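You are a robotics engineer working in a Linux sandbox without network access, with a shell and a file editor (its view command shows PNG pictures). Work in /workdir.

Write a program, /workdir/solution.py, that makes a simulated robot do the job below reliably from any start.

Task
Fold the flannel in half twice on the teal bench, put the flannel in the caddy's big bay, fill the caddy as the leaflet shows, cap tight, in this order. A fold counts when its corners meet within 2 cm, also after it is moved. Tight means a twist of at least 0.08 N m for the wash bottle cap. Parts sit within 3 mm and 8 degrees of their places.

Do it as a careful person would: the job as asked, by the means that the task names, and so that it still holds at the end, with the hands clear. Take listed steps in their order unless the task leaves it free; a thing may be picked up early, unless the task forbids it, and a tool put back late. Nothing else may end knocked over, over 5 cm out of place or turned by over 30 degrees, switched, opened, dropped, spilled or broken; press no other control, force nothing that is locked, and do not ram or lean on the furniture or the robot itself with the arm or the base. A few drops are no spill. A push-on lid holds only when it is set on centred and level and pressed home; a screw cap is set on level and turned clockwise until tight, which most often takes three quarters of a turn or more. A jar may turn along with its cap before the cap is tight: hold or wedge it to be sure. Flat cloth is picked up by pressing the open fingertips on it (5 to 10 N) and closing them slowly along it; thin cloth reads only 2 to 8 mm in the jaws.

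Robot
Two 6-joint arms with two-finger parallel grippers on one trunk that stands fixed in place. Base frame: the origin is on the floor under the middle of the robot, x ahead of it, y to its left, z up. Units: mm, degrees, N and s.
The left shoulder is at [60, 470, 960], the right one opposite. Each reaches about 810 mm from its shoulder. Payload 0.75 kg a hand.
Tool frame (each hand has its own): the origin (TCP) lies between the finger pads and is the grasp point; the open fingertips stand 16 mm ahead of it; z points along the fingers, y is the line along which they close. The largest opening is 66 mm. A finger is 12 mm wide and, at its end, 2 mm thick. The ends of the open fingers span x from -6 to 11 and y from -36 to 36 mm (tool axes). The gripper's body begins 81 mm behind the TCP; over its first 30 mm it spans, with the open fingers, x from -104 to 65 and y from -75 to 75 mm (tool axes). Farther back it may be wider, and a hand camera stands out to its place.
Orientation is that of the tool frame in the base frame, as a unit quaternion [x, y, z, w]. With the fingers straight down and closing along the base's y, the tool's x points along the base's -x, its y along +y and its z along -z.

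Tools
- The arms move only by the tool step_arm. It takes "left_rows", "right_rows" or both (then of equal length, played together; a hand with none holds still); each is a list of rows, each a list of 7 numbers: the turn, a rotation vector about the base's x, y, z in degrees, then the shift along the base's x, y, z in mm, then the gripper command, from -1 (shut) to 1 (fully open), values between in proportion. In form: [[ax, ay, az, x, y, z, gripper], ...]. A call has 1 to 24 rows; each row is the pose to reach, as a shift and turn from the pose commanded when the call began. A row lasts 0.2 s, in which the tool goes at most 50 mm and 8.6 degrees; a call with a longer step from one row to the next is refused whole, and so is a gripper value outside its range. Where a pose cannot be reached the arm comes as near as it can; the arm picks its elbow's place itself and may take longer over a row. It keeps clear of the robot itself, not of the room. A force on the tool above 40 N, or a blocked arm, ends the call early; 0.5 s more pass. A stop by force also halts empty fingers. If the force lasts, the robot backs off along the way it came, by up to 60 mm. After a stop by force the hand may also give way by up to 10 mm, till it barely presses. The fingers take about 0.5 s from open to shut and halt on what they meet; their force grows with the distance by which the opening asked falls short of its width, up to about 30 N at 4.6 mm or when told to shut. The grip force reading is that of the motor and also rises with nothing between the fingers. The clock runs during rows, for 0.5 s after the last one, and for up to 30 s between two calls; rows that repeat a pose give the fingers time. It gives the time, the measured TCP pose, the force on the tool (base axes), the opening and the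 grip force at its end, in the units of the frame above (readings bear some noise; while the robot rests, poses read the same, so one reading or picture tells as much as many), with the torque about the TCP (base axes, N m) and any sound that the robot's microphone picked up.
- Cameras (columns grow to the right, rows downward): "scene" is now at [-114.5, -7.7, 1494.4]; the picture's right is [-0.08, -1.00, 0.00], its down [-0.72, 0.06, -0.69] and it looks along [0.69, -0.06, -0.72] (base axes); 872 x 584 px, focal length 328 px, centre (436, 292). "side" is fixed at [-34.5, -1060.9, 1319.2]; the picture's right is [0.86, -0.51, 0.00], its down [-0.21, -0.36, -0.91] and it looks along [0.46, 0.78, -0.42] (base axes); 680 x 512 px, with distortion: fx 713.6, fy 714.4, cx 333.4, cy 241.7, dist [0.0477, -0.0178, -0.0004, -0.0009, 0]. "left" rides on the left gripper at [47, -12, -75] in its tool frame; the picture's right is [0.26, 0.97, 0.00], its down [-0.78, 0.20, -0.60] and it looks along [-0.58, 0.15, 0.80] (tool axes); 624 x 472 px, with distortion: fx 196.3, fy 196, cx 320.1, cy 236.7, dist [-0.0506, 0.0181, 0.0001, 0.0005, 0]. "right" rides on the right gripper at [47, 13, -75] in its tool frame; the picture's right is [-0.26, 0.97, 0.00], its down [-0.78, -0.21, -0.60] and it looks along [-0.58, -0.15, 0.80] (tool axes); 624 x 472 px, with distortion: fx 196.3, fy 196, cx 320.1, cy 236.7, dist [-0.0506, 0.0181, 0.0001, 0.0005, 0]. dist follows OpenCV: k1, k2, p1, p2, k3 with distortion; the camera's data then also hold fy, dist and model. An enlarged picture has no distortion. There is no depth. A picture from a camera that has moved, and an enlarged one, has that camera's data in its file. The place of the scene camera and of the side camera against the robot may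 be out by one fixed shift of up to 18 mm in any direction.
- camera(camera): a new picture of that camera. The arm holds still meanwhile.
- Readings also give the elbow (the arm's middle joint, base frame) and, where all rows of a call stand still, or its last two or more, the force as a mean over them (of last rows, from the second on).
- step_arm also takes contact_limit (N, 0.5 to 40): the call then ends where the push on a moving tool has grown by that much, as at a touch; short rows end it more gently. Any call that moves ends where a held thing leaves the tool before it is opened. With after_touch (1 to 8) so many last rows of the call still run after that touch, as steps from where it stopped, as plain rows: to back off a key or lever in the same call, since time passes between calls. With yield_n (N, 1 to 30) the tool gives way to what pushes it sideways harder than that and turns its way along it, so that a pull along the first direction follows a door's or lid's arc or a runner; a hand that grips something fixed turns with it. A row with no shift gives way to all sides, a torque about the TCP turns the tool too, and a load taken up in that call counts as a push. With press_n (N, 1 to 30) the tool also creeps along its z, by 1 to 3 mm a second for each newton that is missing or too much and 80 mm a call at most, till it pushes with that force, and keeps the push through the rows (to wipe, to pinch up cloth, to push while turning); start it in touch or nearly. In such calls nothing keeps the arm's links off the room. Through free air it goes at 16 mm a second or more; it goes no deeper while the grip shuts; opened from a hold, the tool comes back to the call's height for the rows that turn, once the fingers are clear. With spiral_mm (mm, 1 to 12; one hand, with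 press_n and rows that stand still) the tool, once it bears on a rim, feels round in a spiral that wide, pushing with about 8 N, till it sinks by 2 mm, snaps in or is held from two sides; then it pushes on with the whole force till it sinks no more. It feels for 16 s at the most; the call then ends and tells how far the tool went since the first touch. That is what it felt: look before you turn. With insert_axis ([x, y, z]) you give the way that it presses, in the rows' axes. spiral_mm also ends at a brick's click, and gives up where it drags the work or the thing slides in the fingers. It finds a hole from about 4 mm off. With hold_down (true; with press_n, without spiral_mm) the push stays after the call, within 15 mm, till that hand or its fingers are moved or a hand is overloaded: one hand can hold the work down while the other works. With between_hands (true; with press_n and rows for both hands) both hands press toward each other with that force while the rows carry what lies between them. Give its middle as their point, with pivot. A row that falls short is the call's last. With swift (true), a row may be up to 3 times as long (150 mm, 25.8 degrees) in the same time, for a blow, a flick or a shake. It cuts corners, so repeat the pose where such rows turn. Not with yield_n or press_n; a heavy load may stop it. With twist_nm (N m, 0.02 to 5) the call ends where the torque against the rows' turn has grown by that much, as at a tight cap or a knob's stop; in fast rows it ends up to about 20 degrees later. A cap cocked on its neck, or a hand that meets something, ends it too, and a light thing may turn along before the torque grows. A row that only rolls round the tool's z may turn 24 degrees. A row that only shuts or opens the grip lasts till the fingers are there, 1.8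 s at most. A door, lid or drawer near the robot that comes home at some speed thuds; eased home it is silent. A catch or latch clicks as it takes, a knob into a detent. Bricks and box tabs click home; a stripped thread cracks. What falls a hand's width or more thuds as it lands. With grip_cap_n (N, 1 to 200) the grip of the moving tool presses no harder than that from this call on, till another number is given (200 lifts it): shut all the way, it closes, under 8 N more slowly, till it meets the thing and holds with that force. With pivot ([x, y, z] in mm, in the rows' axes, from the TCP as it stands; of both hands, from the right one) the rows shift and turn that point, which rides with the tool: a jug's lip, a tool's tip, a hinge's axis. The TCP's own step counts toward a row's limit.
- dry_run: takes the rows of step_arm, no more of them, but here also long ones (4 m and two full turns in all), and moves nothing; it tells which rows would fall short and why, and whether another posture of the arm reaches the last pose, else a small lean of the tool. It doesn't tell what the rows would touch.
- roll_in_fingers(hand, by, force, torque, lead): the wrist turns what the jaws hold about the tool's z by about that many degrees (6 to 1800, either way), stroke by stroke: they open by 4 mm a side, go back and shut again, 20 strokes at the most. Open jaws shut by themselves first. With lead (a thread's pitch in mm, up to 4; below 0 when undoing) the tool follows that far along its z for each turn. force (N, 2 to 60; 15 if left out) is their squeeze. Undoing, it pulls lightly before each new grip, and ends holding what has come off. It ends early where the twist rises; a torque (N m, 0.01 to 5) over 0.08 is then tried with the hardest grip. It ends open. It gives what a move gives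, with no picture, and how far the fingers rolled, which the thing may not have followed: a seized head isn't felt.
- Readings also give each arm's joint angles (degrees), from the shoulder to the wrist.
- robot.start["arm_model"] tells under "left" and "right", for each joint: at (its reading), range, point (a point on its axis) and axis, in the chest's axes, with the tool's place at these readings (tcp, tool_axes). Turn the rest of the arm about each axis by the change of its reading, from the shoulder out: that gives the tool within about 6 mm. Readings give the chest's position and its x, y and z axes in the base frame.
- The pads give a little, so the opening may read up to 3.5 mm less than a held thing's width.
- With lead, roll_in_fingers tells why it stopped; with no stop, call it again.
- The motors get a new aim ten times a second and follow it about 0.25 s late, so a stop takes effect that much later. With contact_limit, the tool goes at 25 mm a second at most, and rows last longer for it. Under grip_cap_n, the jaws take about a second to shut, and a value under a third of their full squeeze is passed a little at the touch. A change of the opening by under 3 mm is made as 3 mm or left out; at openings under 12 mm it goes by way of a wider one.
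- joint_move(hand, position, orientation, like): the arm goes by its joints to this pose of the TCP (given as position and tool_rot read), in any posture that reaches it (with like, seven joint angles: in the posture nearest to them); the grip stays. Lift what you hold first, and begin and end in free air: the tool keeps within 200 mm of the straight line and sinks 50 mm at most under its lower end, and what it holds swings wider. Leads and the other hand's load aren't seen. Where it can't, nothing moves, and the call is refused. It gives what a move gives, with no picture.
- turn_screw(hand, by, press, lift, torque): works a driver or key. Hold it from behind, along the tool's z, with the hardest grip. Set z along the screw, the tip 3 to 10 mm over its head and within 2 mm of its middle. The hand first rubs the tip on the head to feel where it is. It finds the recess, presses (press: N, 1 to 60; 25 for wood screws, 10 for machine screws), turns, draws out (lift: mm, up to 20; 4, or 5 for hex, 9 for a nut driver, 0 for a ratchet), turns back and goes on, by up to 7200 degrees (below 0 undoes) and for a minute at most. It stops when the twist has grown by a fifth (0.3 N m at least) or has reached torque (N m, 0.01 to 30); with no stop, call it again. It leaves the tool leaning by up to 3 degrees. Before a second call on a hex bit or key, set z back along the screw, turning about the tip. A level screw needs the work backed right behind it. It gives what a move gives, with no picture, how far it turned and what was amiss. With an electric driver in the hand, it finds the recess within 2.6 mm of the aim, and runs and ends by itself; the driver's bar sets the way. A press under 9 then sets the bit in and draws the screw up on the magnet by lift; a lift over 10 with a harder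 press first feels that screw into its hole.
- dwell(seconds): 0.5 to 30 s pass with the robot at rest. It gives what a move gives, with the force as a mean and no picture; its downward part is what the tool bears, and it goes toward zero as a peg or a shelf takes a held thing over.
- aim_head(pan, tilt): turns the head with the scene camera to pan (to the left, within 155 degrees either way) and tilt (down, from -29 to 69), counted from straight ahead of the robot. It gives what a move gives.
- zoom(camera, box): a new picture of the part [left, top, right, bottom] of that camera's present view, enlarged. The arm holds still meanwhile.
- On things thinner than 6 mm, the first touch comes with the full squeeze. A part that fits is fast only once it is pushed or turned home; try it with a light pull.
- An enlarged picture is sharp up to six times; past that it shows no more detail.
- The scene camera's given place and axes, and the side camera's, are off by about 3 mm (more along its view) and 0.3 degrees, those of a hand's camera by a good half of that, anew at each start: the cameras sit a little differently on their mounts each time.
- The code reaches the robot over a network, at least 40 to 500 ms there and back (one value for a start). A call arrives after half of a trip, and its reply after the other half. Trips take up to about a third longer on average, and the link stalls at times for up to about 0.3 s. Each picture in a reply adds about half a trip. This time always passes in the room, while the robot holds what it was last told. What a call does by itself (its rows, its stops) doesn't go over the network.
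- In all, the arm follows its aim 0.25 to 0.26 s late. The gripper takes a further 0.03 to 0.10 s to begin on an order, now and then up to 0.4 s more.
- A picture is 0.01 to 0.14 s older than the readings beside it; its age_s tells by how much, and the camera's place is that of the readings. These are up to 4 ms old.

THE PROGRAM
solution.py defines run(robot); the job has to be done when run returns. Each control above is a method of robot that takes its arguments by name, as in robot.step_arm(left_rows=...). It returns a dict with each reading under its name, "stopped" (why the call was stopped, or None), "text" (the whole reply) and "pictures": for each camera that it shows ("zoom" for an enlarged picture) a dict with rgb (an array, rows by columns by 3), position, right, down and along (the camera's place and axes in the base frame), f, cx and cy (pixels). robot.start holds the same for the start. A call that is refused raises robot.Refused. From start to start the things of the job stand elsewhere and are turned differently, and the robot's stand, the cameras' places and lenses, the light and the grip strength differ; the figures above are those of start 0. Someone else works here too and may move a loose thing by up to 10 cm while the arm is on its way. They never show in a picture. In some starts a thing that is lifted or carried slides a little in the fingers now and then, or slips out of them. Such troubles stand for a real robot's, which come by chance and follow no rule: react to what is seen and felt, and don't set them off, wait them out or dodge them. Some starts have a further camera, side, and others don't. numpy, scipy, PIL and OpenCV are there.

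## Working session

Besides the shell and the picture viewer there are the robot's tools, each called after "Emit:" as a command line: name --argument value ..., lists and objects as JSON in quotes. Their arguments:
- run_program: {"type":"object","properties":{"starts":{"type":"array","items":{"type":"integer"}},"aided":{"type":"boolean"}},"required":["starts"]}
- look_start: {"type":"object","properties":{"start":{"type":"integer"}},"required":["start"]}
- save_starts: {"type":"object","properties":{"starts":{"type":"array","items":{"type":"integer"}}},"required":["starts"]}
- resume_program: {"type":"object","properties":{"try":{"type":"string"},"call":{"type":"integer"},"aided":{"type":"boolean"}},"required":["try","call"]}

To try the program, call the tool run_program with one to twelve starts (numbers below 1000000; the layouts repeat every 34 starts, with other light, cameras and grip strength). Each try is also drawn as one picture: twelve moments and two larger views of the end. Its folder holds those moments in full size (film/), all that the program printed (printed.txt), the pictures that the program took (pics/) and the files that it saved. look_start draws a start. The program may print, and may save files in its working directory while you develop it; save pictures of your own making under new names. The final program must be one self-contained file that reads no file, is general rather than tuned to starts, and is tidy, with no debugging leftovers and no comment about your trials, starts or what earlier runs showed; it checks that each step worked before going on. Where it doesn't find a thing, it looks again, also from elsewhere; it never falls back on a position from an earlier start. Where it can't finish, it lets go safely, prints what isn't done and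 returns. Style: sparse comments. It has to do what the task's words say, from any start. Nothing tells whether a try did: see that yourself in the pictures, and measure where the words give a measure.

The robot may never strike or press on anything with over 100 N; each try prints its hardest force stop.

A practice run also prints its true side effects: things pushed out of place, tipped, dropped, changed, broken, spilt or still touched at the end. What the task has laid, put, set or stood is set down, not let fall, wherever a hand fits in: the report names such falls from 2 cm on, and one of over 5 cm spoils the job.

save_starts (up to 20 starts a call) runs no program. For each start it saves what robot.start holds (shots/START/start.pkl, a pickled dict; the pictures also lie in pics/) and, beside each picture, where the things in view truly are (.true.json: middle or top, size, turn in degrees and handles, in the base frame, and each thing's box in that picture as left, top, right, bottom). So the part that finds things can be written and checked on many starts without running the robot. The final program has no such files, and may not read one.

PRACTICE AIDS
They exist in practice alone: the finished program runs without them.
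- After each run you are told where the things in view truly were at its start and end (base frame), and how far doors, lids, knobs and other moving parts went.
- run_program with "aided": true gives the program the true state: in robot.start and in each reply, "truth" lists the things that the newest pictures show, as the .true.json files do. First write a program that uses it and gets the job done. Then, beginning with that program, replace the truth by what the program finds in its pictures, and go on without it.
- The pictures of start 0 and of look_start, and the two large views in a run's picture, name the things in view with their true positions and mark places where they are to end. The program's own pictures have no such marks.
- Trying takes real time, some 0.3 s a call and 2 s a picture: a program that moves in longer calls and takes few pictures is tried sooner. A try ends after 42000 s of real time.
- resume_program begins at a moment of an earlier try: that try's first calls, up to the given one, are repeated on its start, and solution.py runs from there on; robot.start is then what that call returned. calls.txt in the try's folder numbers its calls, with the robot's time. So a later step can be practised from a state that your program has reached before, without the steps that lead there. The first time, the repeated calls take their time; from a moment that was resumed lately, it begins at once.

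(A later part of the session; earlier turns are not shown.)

Emit:
run_program --starts '[1,3,4,8,10,11,12,13,17,19,25,21]' --aided true

```text
start 1: the program ran to its end; ended at 1196 s after 702 calls; force stops 0; side effects: none; picture: runs/176_start1/film.png
truly, at the start (base frame, mm): flannel middle [464.0, 303.0, 741.0], its own corners [[309.0, 461.0, 741.0], [306.0, 159.0, 741.0], [610.0, 150.0, 741.0], [613.0, 453.0, 743.0]], 100% lying open; teal bench top [570.0, 130.0, 740.0], turned -90.0 degrees; caddy's big bay top [501.0, -20.0, 748.0], turned -90.0 degrees; velvet record brush middle [295.0, -239.0, 758.0], turned -92.0 degrees; record wash bottle middle [713.0, -272.0, 780.0], turned -80.0 degrees; record weight middle [364.0, -228.0, 758.0], turned 132.0 degrees; spindle adapter middle [444.0, -363.0, 749.0], turned 64.0 degrees; spindle adapter middle [470.0, -269.0, 749.0], turned 37.0 degrees; stylus brush middle [531.0, -256.0, 760.0], turned 161.0 degrees; wash bottle cap middle [359.0, -161.0, 749.0], turned -168.0 degrees; brush stand middle [545.0, -185.0, 749.0], turned 180.0 degrees; record care caddy middle [435.0, -20.0, 761.0], turned -90.0 degrees
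truly, at the end (base frame, mm): flannel middle [524.0, 12.0, 754.0], its own corners [[593.0, 74.0, 749.0], [588.0, 76.0, 751.0], [589.0, 75.0, 749.0], [593.0, 74.0, 751.0]], 25% lying open; teal bench top [570.0, 130.0, 740.0], turned -90.0 degrees; caddy's big bay top [502.0, -20.0, 748.0], turned -90.0 degrees; velvet record brush middle [295.0, -239.0, 758.0], turned -92.0 degrees; record wash bottle middle [713.0, -272.0, 780.0], turned -80.0 degrees; record weight middle [367.0, 41.0, 772.0], turned 147.0 degrees; spindle adapter middle [368.0, -23.0, 781.0], turned 109.0 degrees; spindle adapter middle [367.0, -23.0, 763.0], turned 67.0 degrees; stylus brush middle [445.0, -325.0, 752.0], turned -68.0 degrees; wash bottle cap middle [359.0, -161.0, 749.0], turned -168.0 degrees
Not done: fill the caddy; screw the cap on tight (the stylus brush could not be put in its place)

start 3: the program ran to its end; ended at 788 s after 411 calls; force stops 0; side effects: none; picture: runs/176_start3/film.png
truly, at the start (base frame, mm): flannel middle [491.0, 261.0, 741.0], its own corners [[360.0, 440.0, 741.0], [314.0, 141.0, 741.0], [613.0, 89.0, 741.0], [659.0, 388.0, 743.0]], 100% lying open; teal bench top [620.0, 80.0, 740.0], turned -90.0 degrees; caddy's big bay top [551.0, -70.0, 748.0], turned -90.0 degrees; velvet record brush middle [344.0, -290.0, 758.0], turned 174.0 degrees; record wash bottle middle [439.0, -342.0, 780.0], turned -13.0 degrees; record weight middle [504.0, -406.0, 758.0], turned -84.0 degrees; spindle adapter middle [714.0, -255.0, 749.0], turned 42.0 degrees; spindle adapter middle [501.0, -245.0, 749.0], turned -79.0 degrees; stylus brush middle [508.0, -315.0, 760.0], turned -99.0 degrees; wash bottle cap middle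 [394.0, -219.0, 749.0], turned 13.0 degrees; brush stand middle [595.0, -235.0, 749.0], turned 180.0 degrees; record care caddy middle [485.0, -70.0, 761.0], turned -90.0 degrees
truly, at the end (base frame, mm): flannel middle [577.0, -28.0, 757.0], its own corners [[643.0, 23.0, 749.0], [642.0, 26.0, 752.0], [643.0, 25.0, 749.0], [643.0, 22.0, 752.0]], 21% lying open; teal bench top [620.0, 80.0, 740.0], turned -90.0 degrees; caddy's big bay top [552.0, -70.0, 748.0], turned -90.0 degrees; velvet record brush middle [355.0, -34.0, 772.0], turned -90.0 degrees; record wash bottle middle [358.0, -134.0, 794.0], turned 89.0 degrees; record weight middle [417.0, -11.0, 772.0], turned -54.0 degrees; spindle adapter middle [418.0, -74.0, 763.0], turned 102.0 degrees; spindle adapter middle [418.0, -74.0, 781.0], turned -79.0 degrees; stylus brush middle [423.0, -134.0, 774.0], turned -69.0 degrees; wash bottle cap middle [358.0, -134.0, 829.0], turned -2.0 degrees; brush stand middle [595.0, -235.0, 749.0], turned 180.0 degrees

start 4: the program ran to its end; ended at 841 s after 421 calls; force stops 0; side effects: none; picture: runs/176_start4/film.png
truly, at the start (base frame, mm): flannel middle [519.0, 258.0, 741.0], its own corners [[383.0, 433.0, 741.0], [345.0, 134.0, 741.0], [646.0, 89.0, 741.0], [684.0, 389.0, 743.0]], 100% lying open; teal bench top [620.0, 80.0, 740.0], turned -90.0 degrees; caddy's big bay top [551.0, -70.0, 748.0], turned -90.0 degrees; velvet record brush middle [380.0, -375.0, 758.0], turned -107.0 degrees; record wash bottle middle [440.0, -266.0, 780.0], turned 75.0 degrees; record weight middle [704.0, -278.0, 758.0], turned 93.0 degrees; spindle adapter middle [324.0, -231.0, 749.0], turned -134.0 degrees; spindle adapter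 middle [578.0, -318.0, 749.0], turned -81.0 degrees; stylus brush middle [517.0, -269.0, 760.0], turned 115.0 degrees; wash bottle cap middle [482.0, -336.0, 749.0], turned 50.0 degrees; record care caddy middle [485.0, -70.0, 761.0], turned -90.0 degrees; brush stand middle [595.0, -235.0, 749.0], turned 180.0 degrees
truly, at the end (base frame, mm): flannel middle [577.0, -31.0, 757.0], its own corners [[643.0, 21.0, 749.0], [643.0, 26.0, 752.0], [643.0, 26.0, 750.0], [640.0, 26.0, 749.0]], 22% lying open; teal bench top [620.0, 80.0, 740.0], turned -90.0 degrees; caddy's big bay top [552.0, -70.0, 748.0], turned -90.0 degrees; velvet record brush middle [354.0, -35.0, 772.0], turned -90.0 degrees; record wash bottle middle [358.0, -134.0, 794.0], turned 178.0 degrees; record weight middle [418.0, -10.0, 772.0], turned 121.0 degrees; spindle adapter middle [417.0, -74.0, 763.0], turned -134.0 degrees; spindle adapter middle [417.0, -74.0, 781.0], turned -53.0 degrees; stylus brush middle [423.0, -134.0, 774.0], turned 128.0 degrees; wash bottle cap middle [358.0, -134.0, 829.0], turned 78.0 degrees; brush stand middle [595.0, -235.0, 749.0], turned 180.0 degrees

start 8: the program ran to its end; ended at 840 s after 424 calls; force stops 0; side effects: none; picture: runs/176_start8/film.png
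truly, at the start (base frame, mm): flannel middle [473.0, 139.0, 741.0], its own corners [[279.0, 246.0, 741.0], [364.0, -44.0, 741.0], [657.0, 36.0, 741.0], [572.0, 326.0, 743.0]], 100% lying open; teal bench top [620.0, -20.0, 740.0], turned -90.0 degrees; caddy's big bay top [551.0, -170.0, 748.0], turned -90.0 degrees; velvet record brush middle [380.0, -457.0, 758.0], turned 79.0 degrees; record wash bottle middle [300.0, -397.0, 780.0], turned 140.0 degrees; record weight middle [536.0, -434.0, 758.0], turned -77.0 degrees; spindle adapter middle [678.0, -541.0, 749.0], turned 123.0 degrees; spindle adapter middle [672.0, -350.0, 749.0], turned 26.0 degrees; stylus brush middle [502.0, -345.0, 760.0], turned 83.0 degrees; wash bottle cap middle [505.0, -545.0, 749.0], turned -125.0 degrees; brush stand middle [595.0, -335.0, 749.0], turned -180.0 degrees; record care caddy middle [485.0, -170.0, 761.0], turned -90.0 degrees
truly, at the end (base frame, mm): flannel middle [572.0, -136.0, 755.0], its own corners [[644.0, -76.0, 749.0], [643.0, -74.0, 750.0], [643.0, -75.0, 749.0], [639.0, -77.0, 750.0]], 24% lying open; teal bench top [620.0, -20.0, 740.0], turned -90.0 degrees; caddy's big bay top [552.0, -170.0, 748.0], turned -90.0 degrees; velvet record brush middle [356.0, -133.0, 772.0], turned -90.0 degrees; record wash bottle middle [359.0, -233.0, 794.0], turned 89.0 degrees; record weight middle [418.0, -109.0, 772.0], turned -32.0 degrees; spindle adapter middle [418.0, -173.0, 763.0], turned 167.0 degrees; spindle adapter middle [418.0, -173.0, 781.0], turned 58.0 degrees; stylus brush middle [423.0, -233.0, 774.0], turned 98.0 degrees; wash bottle cap middle [359.0, -233.0, 829.0], turned -64.0 degrees; brush stand middle [595.0, -335.0, 749.0], turned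 -180.0 degrees; record care caddy middle [486.0, -170.0, 761.0], turned -90.0 degrees

start 10: the program ran to its end; ended at 777 s after 419 calls; force stops 0; side effects: none; picture: runs/176_start10/film.png
truly, at the start (base frame, mm): flannel middle [421.0, 226.0, 741.0], its own corners [[281.0, 398.0, 741.0], [250.0, 98.0, 741.0], [552.0, 60.0, 741.0], [583.0, 361.0, 743.0]], 100% lying open; teal bench top [570.0, 30.0, 740.0], turned -90.0 degrees; caddy's big bay top [501.0, -120.0, 748.0], turned -90.0 degrees; velvet record brush middle [295.0, -291.0, 758.0], turned 59.0 degrees; record wash bottle middle [445.0, -276.0, 780.0], turned -82.0 degrees; record weight middle [472.0, -442.0, 758.0], turned -153.0 degrees; spindle adapter middle [342.0, -390.0, 749.0], turned -136.0 degrees; spindle adapter middle [607.0, -348.0, 749.0], turned -31.0 degrees; stylus brush middle [637.0, -192.0, 760.0], turned 139.0 degrees; wash bottle cap middle [676.0, -333.0, 749.0], turned 39.0 degrees; brush stand middle [545.0, -285.0, 749.0], turned 180.0 degrees; record care caddy middle [435.0, -120.0, 761.0], turned -90.0 degrees
truly, at the end (base frame, mm): flannel middle [522.0, -82.0, 756.0], its own corners [[593.0, -24.0, 749.0], [589.0, -24.0, 754.0], [585.0, -24.0, 752.0], [590.0, -24.0, 750.0]], 23% lying open; teal bench top [570.0, 30.0, 740.0], turned -90.0 degrees; caddy's big bay top [502.0, -120.0, 748.0], turned -90.0 degrees; velvet record brush middle [306.0, -84.0, 772.0], turned 90.0 degrees; record wash bottle middle [308.0, -184.0, 794.0], turned 0.0 degrees; record weight middle [367.0, -60.0, 772.0], turned -94.0 degrees; spindle adapter middle [367.0, -124.0, 763.0], turned -106.0 degrees; spindle adapter middle [367.0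, -124.0, 781.0], turned 0.0 degrees; stylus brush middle [373.0, -184.0, 774.0], turned 125.0 degrees; wash bottle cap middle [308.0, -184.0, 829.0], turned 70.0 degrees; brush stand middle [545.0, -285.0, 749.0], turned 180.0 degrees; record care caddy middle [435.0, -120.0, 761.0], turned -90.0 degrees

start 11: the program ran to its end; ended at 840 s after 407 calls; force stops 0; side effects: none; picture: runs/176_start11/film.png
truly, at the start (base frame, mm): flannel middle [491.0, 264.0, 741.0], its own corners [[358.0, 441.0, 741.0], [315.0, 143.0, 741.0], [615.0, 93.0, 741.0], [658.0, 392.0, 743.0]], 100% lying open; teal bench top [620.0, 80.0, 740.0], turned -90.0 degrees; caddy's big bay top [551.0, -70.0, 748.0], turned -90.0 degrees; velvet record brush middle [307.0, -242.0, 758.0], turned -93.0 degrees; record wash bottle middle [507.0, -358.0, 780.0], turned -22.0 degrees; record weight middle [528.0, -256.0, 758.0], turned -112.0 degrees; spindle adapter middle [408.0, -257.0, 749.0], turned -22.0 degrees; spindle adapter middle [334.0, -360.0, 749.0], turned 13.0 degrees; stylus brush middle [559.0, -325.0, 760.0], turned 96.0 degrees; wash bottle cap middle [516.0, -416.0, 749.0], turned -169.0 degrees; record care caddy middle [485.0, -70.0, 761.0], turned -90.0 degrees; brush stand middle [595.0, -235.0, 749.0], turned 180.0 degrees
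truly, at the end (base frame, mm): flannel middle [571.0, -37.0, 756.0], its own corners [[642.0, 26.0, 749.0], [637.0, 25.0, 753.0], [635.0, 26.0, 752.0], [639.0, 26.0, 750.0]], 24% lying open; teal bench top [620.0, 80.0, 740.0], turned -90.0 degrees; caddy's big bay top [552.0, -70.0, 748.0], turned -90.0 degrees; velvet record brush middle [355.0, -33.0, 772.0], turned -90.0 degrees; record wash bottle middle [358.0, -134.0, 794.0], turned 88.0 degrees; record weight middle [418.0, -9.0, 772.0], turned -96.0 degrees; spindle adapter middle [418.0, -74.0, 781.0], turned -7.0 degrees; spindle adapter middle [417.0, -73.0, 763.0], turned 58.0 degrees; stylus brush middle [424.0, -134.0, 774.0], turned 126.0 degrees; wash bottle cap middle [358.0, -134.0, 829.0], turned -127.0 degrees

start 12: the program ran to its end; ended at 840 s after 435 calls; force stops 0; side effects: none; picture: runs/176_start12/film.png
truly, at the start (base frame, mm): flannel middle [404.0, 316.0, 741.0], its own corners [[228.0, 450.0, 741.0], [269.0, 151.0, 741.0], [571.0, 186.0, 741.0], [529.0, 486.0, 743.0]], 100% lying open; teal bench top [570.0, 130.0, 740.0], turned -90.0 degrees; caddy's big bay top [501.0, -20.0, 748.0], turned -90.0 degrees; velvet record brush middle [287.0, -282.0, 758.0], turned 177.0 degrees; record wash bottle middle [432.0, -247.0, 780.0], turned 91.0 degrees; record weight middle [525.0, -363.0, 758.0], turned 155.0 degrees; spindle adapter middle [508.0, -288.0, 749.0], turned 152.0 degrees; spindle adapter middle [608.0, -189.0, 749.0], turned 125.0 degrees; stylus brush middle [255.0, -187.0, 760.0], turned 74.0 degrees; wash bottle cap middle [344.0, -208.0, 749.0], turned 55.0 degrees; record care caddy middle [435.0, -20.0, 761.0], turned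 -90.0 degrees; brush stand middle [545.0, -185.0, 749.0], turned 180.0 degrees
truly, at the end (base frame, mm): flannel middle [524.0, 13.0, 754.0], its own corners [[594.0, 74.0, 749.0], [586.0, 76.0, 753.0], [587.0, 75.0, 752.0], [592.0, 76.0, 749.0]], 25% lying open; teal bench top [570.0, 130.0, 740.0], turned -90.0 degrees; caddy's big bay top [502.0, -20.0, 748.0], turned -90.0 degrees; velvet record brush middle [306.0, 16.0, 772.0], turned -90.0 degrees; record wash bottle middle [308.0, -84.0, 794.0], turned 179.0 degrees; record weight middle [367.0, 40.0, 772.0], turned -164.0 degrees; spindle adapter middle [367.0, -23.0, 763.0], turned -163.0 degrees; spindle adapter middle [367.0, -23.0, 781.0], turned 156.0 degrees; stylus brush middle [373.0, -83.0, 774.0], turned 58.0 degrees; wash bottle cap middle [308.0, -84.0, 830.0], turned 71.0 degrees

start 13: the program ran to its end; ended at 750 s after 396 calls; force stops 0; side effects: none; picture: runs/176_start13/film.png
truly, at the start (base frame, mm): flannel middle [407.0, 221.0, 741.0], its own corners [[224.0, 346.0, 741.0], [281.0, 50.0, 741.0], [580.0, 100.0, 741.0], [523.0, 397.0, 743.0]], 100% lying open; teal bench top [520.0, 80.0, 740.0], turned -90.0 degrees; caddy's big bay top [451.0, -70.0, 748.0], turned -90.0 degrees; velvet record brush middle [253.0, -323.0, 758.0], turned 102.0 degrees; record wash bottle middle [326.0, -277.0, 780.0], turned -84.0 degrees; record weight middle [357.0, -422.0, 758.0], turned 125.0 degrees; spindle adapter middle [404.0, -323.0, 749.0], turned 5.0 degrees; spindle adapter middle [646.0, -256.0, 749.0], turned -81.0 degrees; stylus brush middle [387.0, -259.0, 760.0], turned 34.0 degrees; wash bottle cap middle [611.0, -397.0, 749.0],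 turned 51.0 degrees; brush stand middle [495.0, -235.0, 749.0], turned 180.0 degrees; record care caddy middle [385.0, -70.0, 761.0], turned -90.0 degrees; leaflet middle [683.0, 13.0, 873.0], turned -87.0 degrees
truly, at the end (base frame, mm): flannel middle [475.0, -37.0, 755.0], its own corners [[543.0, 23.0, 749.0], [543.0, 26.0, 750.0], [543.0, 25.0, 749.0], [543.0, 18.0, 753.0]], 23% lying open; teal bench top [520.0, 80.0, 740.0], turned -90.0 degrees; caddy's big bay top [452.0, -70.0, 748.0], turned -90.0 degrees; velvet record brush middle [255.0, -33.0, 772.0], turned -90.0 degrees; record wash bottle middle [258.0, -134.0, 794.0], turned -2.0 degrees; record weight middle [318.0, -10.0, 772.0], turned 168.0 degrees; spindle adapter middle [318.0, -74.0, 781.0], turned 8.0 degrees; spindle adapter middle [318.0, -74.0, 763.0], turned -37.0 degrees; stylus brush middle [323.0, -134.0, 774.0], turned 64.0 degrees; wash bottle cap middle [258.0, -134.0, 829.0], turned 94.0 degrees; brush stand middle [495.0, -235.0, 749.0], turned 180.0 degrees

start 17: the program ran to its end; ended at 802 s after 403 calls; force stops 0; side effects: none; picture: runs/176_start17/film.png
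truly, at the start (base frame, mm): flannel middle [463.0, 261.0, 741.0], its own corners [[316.0, 427.0, 741.0], [298.0, 126.0, 741.0], [600.0, 101.0, 741.0], [619.0, 403.0, 743.0]], 100% lying open; teal bench top [570.0, 30.0, 740.0], turned -90.0 degrees; caddy's big bay top [501.0, -120.0, 748.0], turned -90.0 degrees; velvet record brush middle [268.0, -326.0, 758.0], turned -71.0 degrees; record wash bottle middle [352.0, -278.0, 780.0], turned 9.0 degrees; record weight middle [451.0, -300.0, 758.0], turned 75.0 degrees; spindle adapter middle [560.0, -449.0, 749.0], turned 130.0 degrees; spindle adapter middle [363.0, -364.0, 749.0], turned 143.0 degrees; stylus brush middle [491.0, -452.0, 760.0], turned 109.0 degrees; wash bottle cap middle [665.0, -250.0, 749.0], turned -16.0 degrees; record care caddy middle [435.0, -120.0, 761.0], turned -90.0 degrees; brush stand middle [545.0, -285.0, 749.0], turned 180.0 degrees
truly, at the end (base frame, mm): flannel middle [527.0, -83.0, 756.0], its own corners [[592.0, -24.0, 749.0], [593.0, -24.0, 752.0], [593.0, -24.0, 750.0], [584.0, -24.0, 750.0]], 23% lying open; teal bench top [570.0, 30.0, 740.0], turned -90.0 degrees; caddy's big bay top [502.0, -120.0, 748.0], turned -90.0 degrees; velvet record brush middle [305.0, -84.0, 772.0], turned -90.0 degrees; record wash bottle middle [308.0, -184.0, 794.0], turned 89.0 degrees; record weight middle [367.0, -60.0, 772.0], turned 90.0 degrees; spindle adapter middle [368.0, -124.0, 781.0], turned 177.0 degrees; spindle adapter middle [367.0, -124.0, 763.0], turned 175.0 degrees; stylus brush middle [373.0, -184.0, 774.0], turned 154.0 degrees; wash bottle cap middle [308.0, -184.0, 829.0], turned 13.0 degrees; brush stand middle [545.0, -285.0, 749.0], turned 180.0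 degrees

start 19: the program ran to its end; ended at 943 s after 406 calls; force stops 0; side effects: none; picture: runs/176_start19/film.png
truly, at the start (base frame, mm): flannel middle [423.0, 195.0, 741.0], its own corners [[233.0, 310.0, 741.0], [306.0, 17.0, 741.0], [602.0, 84.0, 741.0], [529.0, 377.0, 743.0]], 100% lying open; teal bench top [570.0, 30.0, 740.0], turned -90.0 degrees; caddy's big bay top [501.0, -120.0, 748.0], turned -90.0 degrees; velvet record brush middle [399.0, -279.0, 758.0], turned -23.0 degrees; record wash bottle middle [674.0, -456.0, 780.0], turned -155.0 degrees; record weight middle [672.0, -331.0, 758.0], turned 15.0 degrees; spindle adapter middle [540.0, -457.0, 749.0], turned 115.0 degrees; spindle adapter middle [516.0, -359.0, 749.0], turned 95.0 degrees; stylus brush middle [482.0, -425.0, 760.0], turned -82.0 degrees; wash bottle cap middle [292.0, -382.0, 749.0], turned 40.0 degrees; record care caddy middle [435.0, -120.0, 761.0], turned -90.0 degrees; brush stand middle [545.0, -285.0, 749.0], turned -180.0 degrees; leaflet middle [745.0, 10.0, 873.0], turned -87.0 degrees
truly, at the end (base frame, mm): flannel middle [526.0, -82.0, 755.0], its own corners [[593.0, -25.0, 749.0], [593.0, -24.0, 753.0], [592.0, -24.0, 752.0], [593.0, -24.0, 750.0]], 24% lying open; teal bench top [570.0, 30.0, 740.0], turned -90.0 degrees; caddy's big bay top [502.0, -120.0, 748.0], turned -90.0 degrees; velvet record brush middle [306.0, -83.0, 772.0], turned 90.0 degrees; record wash bottle middle [308.0, -184.0, 794.0], turned -92.0 degrees; record weight middle [368.0, -60.0, 772.0], turned 60.0 degrees; spindle adapter middle [368.0, -124.0, 781.0], turned 159.0 degrees; spindle adapter middle [367.0, -124.0, 763.0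], turned 124.0 degrees; stylus brush middle [373.0, -183.0, 774.0], turned -36.0 degrees; wash bottle cap middle [308.0, -184.0, 829.0], turned 68.0 degrees; brush stand middle [545.0, -285.0, 749.0], turned -180.0 degrees; record care caddy middle [435.0, -120.0, 761.0], turned -90.0 degrees

start 25: the program ran to its end; ended at 1026 s after 634 calls; force stops 0; side effects: none; picture: runs/176_start25/film.png
truly, at the start (base frame, mm): flannel middle [523.0, 164.0, 741.0], its own corners [[385.0, 338.0, 741.0], [351.0, 38.0, 741.0], [652.0, -3.0, 741.0], [686.0, 297.0, 743.0]], 100% lying open; teal bench top [620.0, -20.0, 740.0], turned -90.0 degrees; caddy's big bay top [551.0, -170.0, 748.0], turned -90.0 degrees; velvet record brush middle [292.0, -351.0, 758.0], turned -85.0 degrees; record wash bottle middle [358.0, -417.0, 780.0], turned -121.0 degrees; record weight middle [377.0, -331.0, 758.0], turned 79.0 degrees; spindle adapter middle [698.0, -523.0, 749.0], turned 97.0 degrees; spindle adapter middle [612.0, -452.0, 749.0], turned 58.0 degrees; stylus brush middle [659.0, -376.0, 760.0], turned 166.0 degrees; wash bottle cap middle [464.0, -332.0, 749.0], turned -62.0 degrees; record care caddy middle [485.0, -170.0, 761.0], turned -90.0 degrees
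truly, at the end (base frame, mm): flannel middle [569.0, -139.0, 754.0], its own corners [[643.0, -76.0, 749.0], [634.0, -74.0, 752.0], [633.0, -74.0, 750.0], [634.0, -76.0, 749.0]], 26% lying open; teal bench top [620.0, -20.0, 740.0], turned -90.0 degrees; caddy's big bay top [552.0, -170.0, 748.0], turned -90.0 degrees; velvet record brush middle [292.0, -351.0, 758.0], turned -85.0 degrees; record wash bottle middle [358.0, -417.0, 780.0], turned -121.0 degrees; record weight middle [417.0, -110.0, 772.0], turned 91.0 degrees; spindle adapter middle [418.0, -174.0, 781.0], turned 147.0 degrees; spindle adapter middle [418.0, -174.0, 763.0], turned 102.0 degrees; stylus brush middle [455.0, -521.0, 752.0], turned -96.0 degrees; wash bottle cap middle [464.0, -332.0, 749.0], turned -62.0 degrees; brush stand middle [595.0, -335.0, 749.0], turned 180.0 degrees; record care caddy middle [485.0, -170.0, 761.0], turned -90.0 degrees
Not done: fill the caddy; screw the cap on tight (the stylus brush could not be put in its place)

start 21: the program ran to its end; ended at 800 s after 417 calls; force stops 0; side effects: none; picture: runs/176_start21/film.png
truly, at the start (base frame, mm): flannel middle [445.0, 311.0, 741.0], its own corners [[260.0, 433.0, 741.0], [321.0, 137.0, 741.0], [620.0, 193.0, 741.0], [559.0, 489.0, 743.0]], 100% lying open; teal bench top [570.0, 130.0, 740.0], turned -90.0 degrees; caddy's big bay top [501.0, -20.0, 748.0], turned -90.0 degrees; velvet record brush middle [394.0, -310.0, 758.0], turned -171.0 degrees; record wash bottle middle [291.0, -369.0, 780.0], turned -159.0 degrees; record weight middle [514.0, -371.0, 758.0], turned 170.0 degrees; spindle adapter middle [566.0, -266.0, 749.0], turned 96.0 degrees; spindle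 adapter middle [694.0, -199.0, 749.0], turned -53.0 degrees; stylus brush middle [599.0, -180.0, 760.0], turned -164.0 degrees; wash bottle cap middle [402.0, -213.0, 749.0], turned -20.0 degrees; record care caddy middle [435.0, -20.0, 761.0], turned -90.0 degrees; brush stand middle [545.0, -185.0, 749.0], turned 180.0 degrees
truly, at the end (base frame, mm): flannel middle [524.0, 12.0, 754.0], its own corners [[593.0, 72.0, 749.0], [593.0, 76.0, 750.0], [593.0, 74.0, 749.0], [585.0, 76.0, 749.0]], 24% lying open; teal bench top [570.0, 130.0, 740.0], turned -90.0 degrees; caddy's big bay top [502.0, -20.0, 748.0], turned -90.0 degrees; velvet record brush middle [305.0, 16.0, 772.0], turned -90.0 degrees; record wash bottle middle [307.0, -84.0, 794.0], turned -90.0 degrees; record weight middle [367.0, 40.0, 772.0], turned -144.0 degrees; spindle adapter middle [367.0, -23.0, 763.0], turned 126.0 degrees; spindle adapter middle [367.0, -24.0, 781.0], turned -49.0 degrees; stylus brush middle [373.0, -84.0, 774.0], turned -146.0 degrees; wash bottle cap middle [446.0, -265.0, 749.0], turned -19.0 degrees; brush stand middle [545.0, -185.0, 749.0], turned 180.0 degrees
Not done: screw the cap on tight (the cap could not be picked up)
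```

```bash
cd /workdir/dev; python3 pk.py 176 | grep -E "start|squared|stowed|TROUB" | cut -c1-110; cat nt.sh; for s in 21; do awk '/CHECKPOINT part6/{f=1} f' ../runs/176_start$s/notes.txt | grep -v "settle" | cut -c1-170 | head -30; done
```

```text
176_start1 fAB10DC6max307 fAB11DC5max306 fAB10DC6max307 fAB11DC5max302 fAB19DC3max28  STOPPED righ STOPPED the
  190 q0 y-174 167x135 0,4 1,5 2,5 t26 m6 s  squared 122.
  285 q0 y1 164x134 0,0 1,5 2,5 t36 m6 s  stowed [139. TROUBLE Trac TROUBLE Trac TROUBLE Trac
176_start10 fAB12DC3max304 fAB11DC4max304 fAB19DC7max28  STOPPED stop
  160 q0 y-171 173x146 2,4 3,9 3,8 t25 m9 s  squared 129.
  224 q0 y0 164x131 0,4 0,8 0,4 t43 m9 s  stowed [142. STOPPED stop STOPPED stop
176_start11 fAB10DC6max306 fAB11DC7max306 fAB17DC8max28  STOPPED stop
  155 q0 y-171 176x130 4,2 6,4 6,8 t33 m13 s  squared 124.
  218 q0 y5 165x138 0,3 1,6 -1,4 t37 m7 s  stowed [135. STOPPED stop STOPPED stop
176_start12 fAB12DC5max306 fAB12DC6max307 fAB11DC6max306 fAB15DC7max34 
  169 q0 y-167 181x129 7,2 7,8 8,8 t35 m12 s  squared 117.
  234 q0 y0 165x137 2,1 1,6 2,7 t31 m8 s  stowed [148. STOPPED stop STOPPED stop
176_start13 fAB11DC5max306 fAB12DC5max305 fAB12DC5max305 fAB18DC7max27  STOPPED stop
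  154 q0 y-174 173x132 8,5 10,3 11,6 t28 m12 s  squared 129.
  218 q0 y0 163x129 -5,0 2,0 3,0 t36 m9 s  stowed [142. STOPPED stop STOPPED stop
176_start17 fAB11DC5max305 fAB12DC5max304 fAB24DC4max24 
  148 q0 y-175 172x128 3,-3 2,-9 -1,-11 t36 m11 s  squared 117.
  215 q0 y2 173x133 0,8 0,-1 0,-1 t40 m9 s  stowed [143. STOPPED stop STOPPED stop STOPPED stop
176_start19 fAB11DC5max301 fAB12DC4max305 fAB16DC5max22 
  149 q0 y-174 170x138 4,2 6,2 6,2 t26 m7 s  squared 122.
  222 q0 y-0 160x134 1,0 1,1 1,0 t36 m4 s  stowed [140. STOPPED stop STOPPED stop STOPPED stop
176_start21 fAB10DC6max307 fAB10DC6max307 fAB10DC8max306 fAB18DC7max33 
  178 q0 y-173 171x139 9,3 13,0 13,0 t29 m13 s  squared 136.
  242 q0 y-1 159x139 4,8 2,0 4,0 t35 m9 s  stowed [142. TROUBLE Trac TROUBLE Trac TROUBLE Trac
176_start25 fAB10DC5max306 fAB10DC5max305 fAB19DC5max30  STOPPED stop
  153 q0 y-173 177x131 5,6 7,5 8,5 t32 m9 s  squared 124.
  215 q0 y3 169x136 0,9 3,10 2,9 t32 m10 s  stowed [141. TROUBLE Trac TROUBLE Trac TROUBLE Trac
176_start3 fAB11DC6max305 fAB12DC7max307 fAB10DC4max34  STOPPED stop
  154 q0 y-173 159x148 2,9 3,-7 6,-3 t34 m16 s  squared 128.
  228 q0 y-0 175x125 -1,0 2,0 3,1 t43 m4 s  stowed [139. STOPPED stop STOPPED stop
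176_start4 fAB11DC5max305 fAB12DC6max306 fAB21DC6max29 
  154 q0 y-174 166x143 12,2 13,-2 13,1 t25 m13 s  squared 141.
  231 q0 y1 164x131 5,3 5,0 5,0 t43 m6 s  stowed [136. STOPPED stop STOPPED stop
176_start8 fAB9DC4max303 fAB10DC4max305 fAB18DC7max26  STOPPED stop
  153 q0 y-171 170x141 3,7 4,0 5,3 t38 m7 s  squared 122.
  251 q0 y-0 166x132 0,4 2,0 3,0 t36 m5 s  stowed [146. STOPPED stop STOPPED stop
#!/bin/bash
# nt.sh RUN_start [grep -v pattern]
d=$(ls -d /workdir/runs/$(printf %03d $((10#${1%_*})))_start${1#*_})
cat $d/notes.txt | sed 's/^\[\([0-9]*\) [0-9]*s\] */\1 /; s/array(//g; s/[(),]//g; s/  */ /g' | tr -d "'" | grep -Ev "${2:-^zzz}" | grep -Ev '^ |^$' | cut -c1-190
[365 674s] CHECKPOINT part6
[365 674s] pick cap 0.80 tilt 0.00 facing 45.00 (9.5, 27, True, 12, 0)
[367 680s]   closely cap 0.00 0.00 0 [0. 0. 0. 0. 0. 0.]
[369 682s]   stock stand 0.86 0.87 65 [ 537.98 -182.73  739.84] [ 0.   -0.01  1.  ]
[369 682s]   stock cap 0.68 0.92 48 [ 438.59 -261.67  757.85] [ 0.  0. -1.]
[369 682s] pick cap 103.97 tilt 126.95 facing -30.00 (9.5, 27, True, 12, 0)
[371 687s]   closely cap 0.91 0.73 68 [   2.05   -1.72  -19.94 -179.96   -0.01    0.12]
[371 687s] pick cap 0.42 tilt 0.00 facing 30.00 (9.5, 27, True, 12, 0)
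[373 693s]   closely cap 0.94 0.93 85 [  -1.99    1.01   17.75 -180.     -0.01   -0.02]
[373 693s] pick cap 103.97 tilt 126.95 facing -30.00 (9.5, 27, True, 12, 0)
[375 698s]   closely cap 0.99 0.79 76 [  -0.93    0.78  -16.95 -179.98   -0.01   -0.01]
[375 698s] pick cap 0.40 tilt 0.00 facing 30.00 (9.5, 27, True, 12, 0)
[377 704s]   closely cap 0.94 0.88 79 [  0.89  -0.77  17.2  179.99   0.01   0.03]
[377 704s] pick cap 103.97 tilt 126.95 facing -30.00 (9.5, 27, True, 12, 0)
[379 709s]   closely cap 0.94 0.77 72 [   1.66   -0.58  -17.85 -179.96   -0.01    0.13]
[379 709s] TROUBLE Traceback (most recent call last):
  File "solution.py", line 2134, in attempt
    step()
    ~~~~^^
  File "solution.py", line 1697, in cap_bottle
    self.put("cap", bottle.seat @ pose((0, 0, CAP_ON)), FLOOR + bottle.kind.height)
    ~~~~~~~~^^^^^^^^^^^^^^^^^^^^^^^^^^^^^^^^^^^^^^^^^^^^^^^^^^^^^^^^^^^^^^^^^^^^^^^
  File "solution.py", line 1617, in put
    self.pick(part, self.caddy @ seat, near)
    ~~~~~~~~~^^^^^^^^^^^^^^^^^^^^^^^^^^^^^^^
  File "solution.py", line 1512, in pick
    raise Trouble(f"the {part.name} could not be picked up")
<run_path>.Trouble: the cap could not be picked up

[382 716s] pick cap 0.42 tilt 0.00 facing 30.00 (9.5, 27, True, 12, 0)
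```

```bash
cd /workdir/dev; for s in 1 25; do echo == $s; awk '/CHECKPOINT part3/{f=1} f' ../runs/176_start$s/notes.txt | grep -v "settle" | grep -vE "stock (velvet|bottle|cap)" | cut -c1-150 | head -48; done
```

```text
== 1
[340 708s] CHECKPOINT part3
[340 708s] pick stylus brush 2.05 tilt 0.00 facing 30.00 (27.5, 24.6, True, 15, 0)
[342 714s]   closely stylus brush 0.00 0.00 0 [0. 0. 0. 0. 0. 0.]
[344 716s]   stock stylus brush 0.71 0.96 48 [ 609.12 -250.61  779.85] [ 0.   -0.01 -1.  ]
[344 716s]   stock stand 0.96 0.95 104 [ 543.15 -182.7   739.43] [-0.  0.  1.]
[344 716s] pick stylus brush 102.57 tilt 126.76 facing 60.00 (27.5, 24.6, True, 15, 0)
[346 721s]   closely stylus brush 0.83 0.92 122 [ 0.02 -0.42 -1.76  0.01  0.01 -0.  ]
[348 723s]   closely stylus brush 0.73 0.93 123 [ 0.29  0.18 -0.14  0.03  0.01  0.  ]
[352 728s]   gripped 23.80 12.90 [-0.46  0.92  0.14]
[353 730s] set down stylus brush [ 433.66 -327.19  740.  ]
[355 735s]   in hand stylus brush 0.56 1.00 100 [-0.34 -0.21  0.08 -0.08  0.04  0.09]
[359 740s] pick stylus brush 100.00 tilt 90.00 facing 20.94 (27.5, 24.6, True, 15, 0)
[361 743s]   closely stylus brush 0.94 0.92 125 [-2.52  4.8  -0.48  0.05 -0.13 -1.35]
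[363 746s]   closely stylus brush 0.95 0.91 120 [ 0.22 -0.11 -0.27  0.05 -0.13  0.18]
[366 750s]   gripped 23.80 12.90 [-0.12 -0.54  0.27]
[367 751s] set down stylus brush [ 433.66 -327.19  740.  ]
[369 753s]   in hand stylus brush 0.84 0.98 85 [ 0.01 -0.48 -1.18  0.01 -1.16  0.59]
[373 759s] pick stylus brush 100.00 tilt 90.00 facing 20.94 (27.5, 24.6, True, 15, 0)
[375 761s]   closely stylus brush 0.95 0.94 126 [ 0.69  0.43 -0.87  0.05 -0.13  0.17]
[377 764s]   closely stylus brush 0.93 0.95 127 [ 0.02  0.09  0.19  0.06 -0.13  0.09]
[380 768s]   gripped 23.50 12.60 [-0.26  0.89  0.7 ]
[381 769s] set down stylus brush [ 433.66 -327.19  740.  ]
[383 771s]   in hand stylus brush 0.93 0.96 82 [-0.61 -0.38 -1.45  0.02 -1.5   0.41]
[387 777s] pick stylus brush 100.00 tilt 90.00 facing 20.94 (27.5, 24.6, True, 15, 0)
[389 780s]   closely stylus brush 0.93 0.92 123 [ 1.09 -0.21 -0.79  0.05 -0.12  0.27]
[391 782s]   closely stylus brush 0.92 0.90 120 [-0.08  0.24  0.12  0.05 -0.12 -0.06]
[394 786s]   gripped 23.50 12.90 [0.43 0.43 0.36]
[395 788s] set down stylus brush [ 433.66 -327.19  740.  ]
[397 790s]   in hand stylus brush 0.93 0.95 82 [-0.7  -0.28 -1.34  0.02 -1.33  0.29]
[401 796s] pick stylus brush 100.00 tilt 90.00 facing 20.94 (27.5, 24.6, True, 15, 0)
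[403 798s]   closely stylus brush 0.92 0.94 124 [ 1.69  0.63 -0.65  0.04 -0.12  0.16]
[405 800s]   closely stylus brush 0.94 0.90 119 [ 0.1  -0.04 -0.23  0.05 -0.11 -0.06]
[409 806s]   gripped 23.50 13.20 [ 0.    0.69 -0.4 ]
[410 807s] set down stylus brush [ 433.66 -327.19  740.  ]
[412 809s]   in hand stylus brush 0.93 0.96 79 [-1.73 -0.16 -0.75  0.01 -1.29  0.05]
[416 815s] pick stylus brush 100.00 tilt 90.00 facing 20.94 (27.5, 24.6, True, 15, 0)
[418 817s]   closely stylus brush 0.94 0.92 123 [ 0.41  0.76 -1.12  0.04 -0.12  0.37]
[420 820s]   closely stylus brush 0.93 0.90 120 [ 0.01  0.25  0.01  0.05 -0.1   0.02]
[423 824s]   gripped 23.50 12.90 [ 0.5  -0.36  0.61]
[424 826s] set down stylus brush [ 433.66 -327.19  740.  ]
[426 828s]   in hand stylus brush 0.97 0.95 79 [-1.48 -0.13 -2.04  0.03 -1.04 -0.04]
[430 833s] pick stylus brush 100.00 tilt 90.00 facing 20.94 (27.5, 24.6, True, 15, 0)
[432 835s]   closely stylus brush 0.94 0.90 121 [ 0.94 -0.41 -0.96  0.04 -0.12  0.23]
[434 838s]   closely stylus brush 0.94 0.89 118 [ 0.08  0.05 -0.04  0.04 -0.11 -0.18]
[437 842s]   gripped 23.50 13.00 [ 0.16 -0.83  0.26]
[438 843s] set down stylus brush [ 433.66 -327.19  740.  ]
[440 845s]   in hand stylus brush 0.95 0.95 79 [-1.9  -0.04 -1.46  0.02 -1.06 -0.12]
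[444 852s] pick stylus brush 100.00 tilt 90.00 facing 20.94 (27.5, 24.6, True, 15, 0)
== 25
[274 558s] CHECKPOINT part3
[274 558s] pick stylus brush 6.65 tilt 8.00 facing 14.99 (27.5, 24.6, True, 15, 0)
[275 564s] SOUND ['heard: thud']
[276 564s]   closely stylus brush 0.15 0.25 27 [29.18 -6.17  2.28 -0.01  0.   -0.  ]
[278 566s]   stock stylus brush 0.69 0.96 48 [ 706.36 -373.46  779.79] [-0. -0. -1.]
[278 566s]   stock stand 0.98 0.96 144 [ 600.4  -330.43  738.77] [0.   0.01 1.  ]
[278 566s] pick stylus brush 102.46 tilt 126.75 facing 45.00 (27.5, 24.6, True, 15, 0)
[280 571s]   closely stylus brush 0.85 0.87 116 [ 0.39 -0.19 -2.77  0.03  0.02 -0.  ]
[282 573s]   closely stylus brush 0.75 0.95 127 [ 0.21 -0.35 -0.17  0.03  0.01  0.  ]
[285 577s]   gripped 23.80 14.70 [-0.41  0.16  0.23]
[286 578s] set down stylus brush [ 450.52 -515.04  740.  ]
[288 584s]   in hand stylus brush 0.65 0.97 98 [ 0.08 -0.35 -1.35 -0.04 -0.04  0.07]
[292 589s] pick stylus brush 100.00 tilt 90.00 facing -6.57 (27.5, 24.6, True, 15, 0)
[294 592s]   closely stylus brush 0.91 0.96 129 [ 0.56  4.49 -1.22 -0.01 -0.11 -1.25]
[296 594s]   closely stylus brush 0.94 0.90 120 [-0.36  0.47 -0.27 -0.01 -0.1   0.04]
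[299 599s]   gripped 23.50 15.60 [0.33 0.28 0.84]
[300 600s] set down stylus brush [ 450.52 -515.04  740.  ]
[302 602s]   in hand stylus brush 0.97 0.98 84 [-0.59 -0.54 -1.73  0.04 -1.21  0.44]
[306 607s] pick stylus brush 100.00 tilt 90.00 facing -6.57 (27.5, 24.6, True, 15, 0)
[308 610s]   closely stylus brush 0.96 0.94 126 [ 0.42 -0.54 -1.41 -0.01 -0.09 -0.01]
[310 612s]   closely stylus brush 0.93 0.88 117 [-0.01 -0.19 -0.   -0.01 -0.08 -0.15]
[314 618s]   gripped 23.50 12.70 [ 0.2   0.6  -0.33]
[315 619s] set down stylus brush [ 450.52 -515.04  740.  ]
[317 621s]   in hand stylus brush 0.98 0.98 82 [-1.12 -0.38 -0.92  0.   -1.26  0.23]
[321 626s] pick stylus brush 100.00 tilt 90.00 facing -6.57 (27.5, 24.6, True, 15, 0)
[323 628s]   closely stylus brush 0.96 0.92 123 [-0.17 -0.86 -1.26 -0.01 -0.1   0.27]
[325 631s]   closely stylus brush 0.95 0.90 120 [-0.11  0.23 -0.23 -0.01 -0.09 -0.13]
[328 635s]   gripped 23.50 13.10 [0.58 0.47 0.81]
[329 636s] set down stylus brush [ 450.52 -515.04  740.  ]
[331 638s]   in hand stylus brush 0.93 0.98 82 [-1.03 -0.52 -2.45  0.03 -1.39  0.43]
[335 644s] pick stylus brush 100.00 tilt 90.00 facing -6.57 (27.5, 24.6, True, 15, 0)
[337 646s]   closely stylus brush 0.95 0.92 123 [ 0.13 -0.62 -1.16 -0.01 -0.1   0.28]
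[339 648s]   closely stylus brush 0.93 0.90 120 [ 0.2  -0.01 -0.21 -0.01 -0.1   0.1 ]
[343 654s]   gripped 23.80 12.80 [ 0.4   0.97 -0.89]
[344 655s] set down stylus brush [ 450.52 -515.04  740.  ]
[346 657s]   in hand stylus brush 0.94 0.99 84 [-0.43 -0.5  -1.27  0.01 -1.09  0.42]
[350 663s] pick stylus brush 100.00 tilt 90.00 facing -6.57 (27.5, 24.6, True, 15, 0)
[352 665s]   closely stylus brush 0.95 0.88 118 [-0.12  0.28 -1.32 -0.01 -0.09  0.13]
[354 667s]   closely stylus brush 0.94 0.89 118 [-0.06  0.22  0.32 -0.01 -0.1   0.05]
[357 672s]   gripped 23.50 14.60 [0.4  0.6  0.82]
[358 673s] set down stylus brush [ 450.52 -515.04  740.  ]
[360 675s]   in hand stylus brush 0.88 0.99 85 [-0.3  -0.42 -1.19  0.04 -1.01  0.24]
[364 680s] pick stylus brush 100.00 tilt 90.00 facing -6.57 (27.5, 24.6, True, 15, 0)
[366 682s]   closely stylus brush 0.96 0.88 116 [ 2.18 -0.09 -1.63 -0.01 -0.09  0.29]
[368 685s]   closely stylus brush 0.94 0.88 118 [ 0.07  0.08  0.42 -0.   -0.09  0.17]
[371 689s]   gripped 23.50 14.80 [-0.29  0.26 -1.15]
[372 690s] set down stylus brush [ 450.52 -515.04  740.  ]
[374 692s]   in hand stylus brush 0.93 0.98 81 [-0.56 -0.64 -1.5  -0.01 -0.9   0.62]
```

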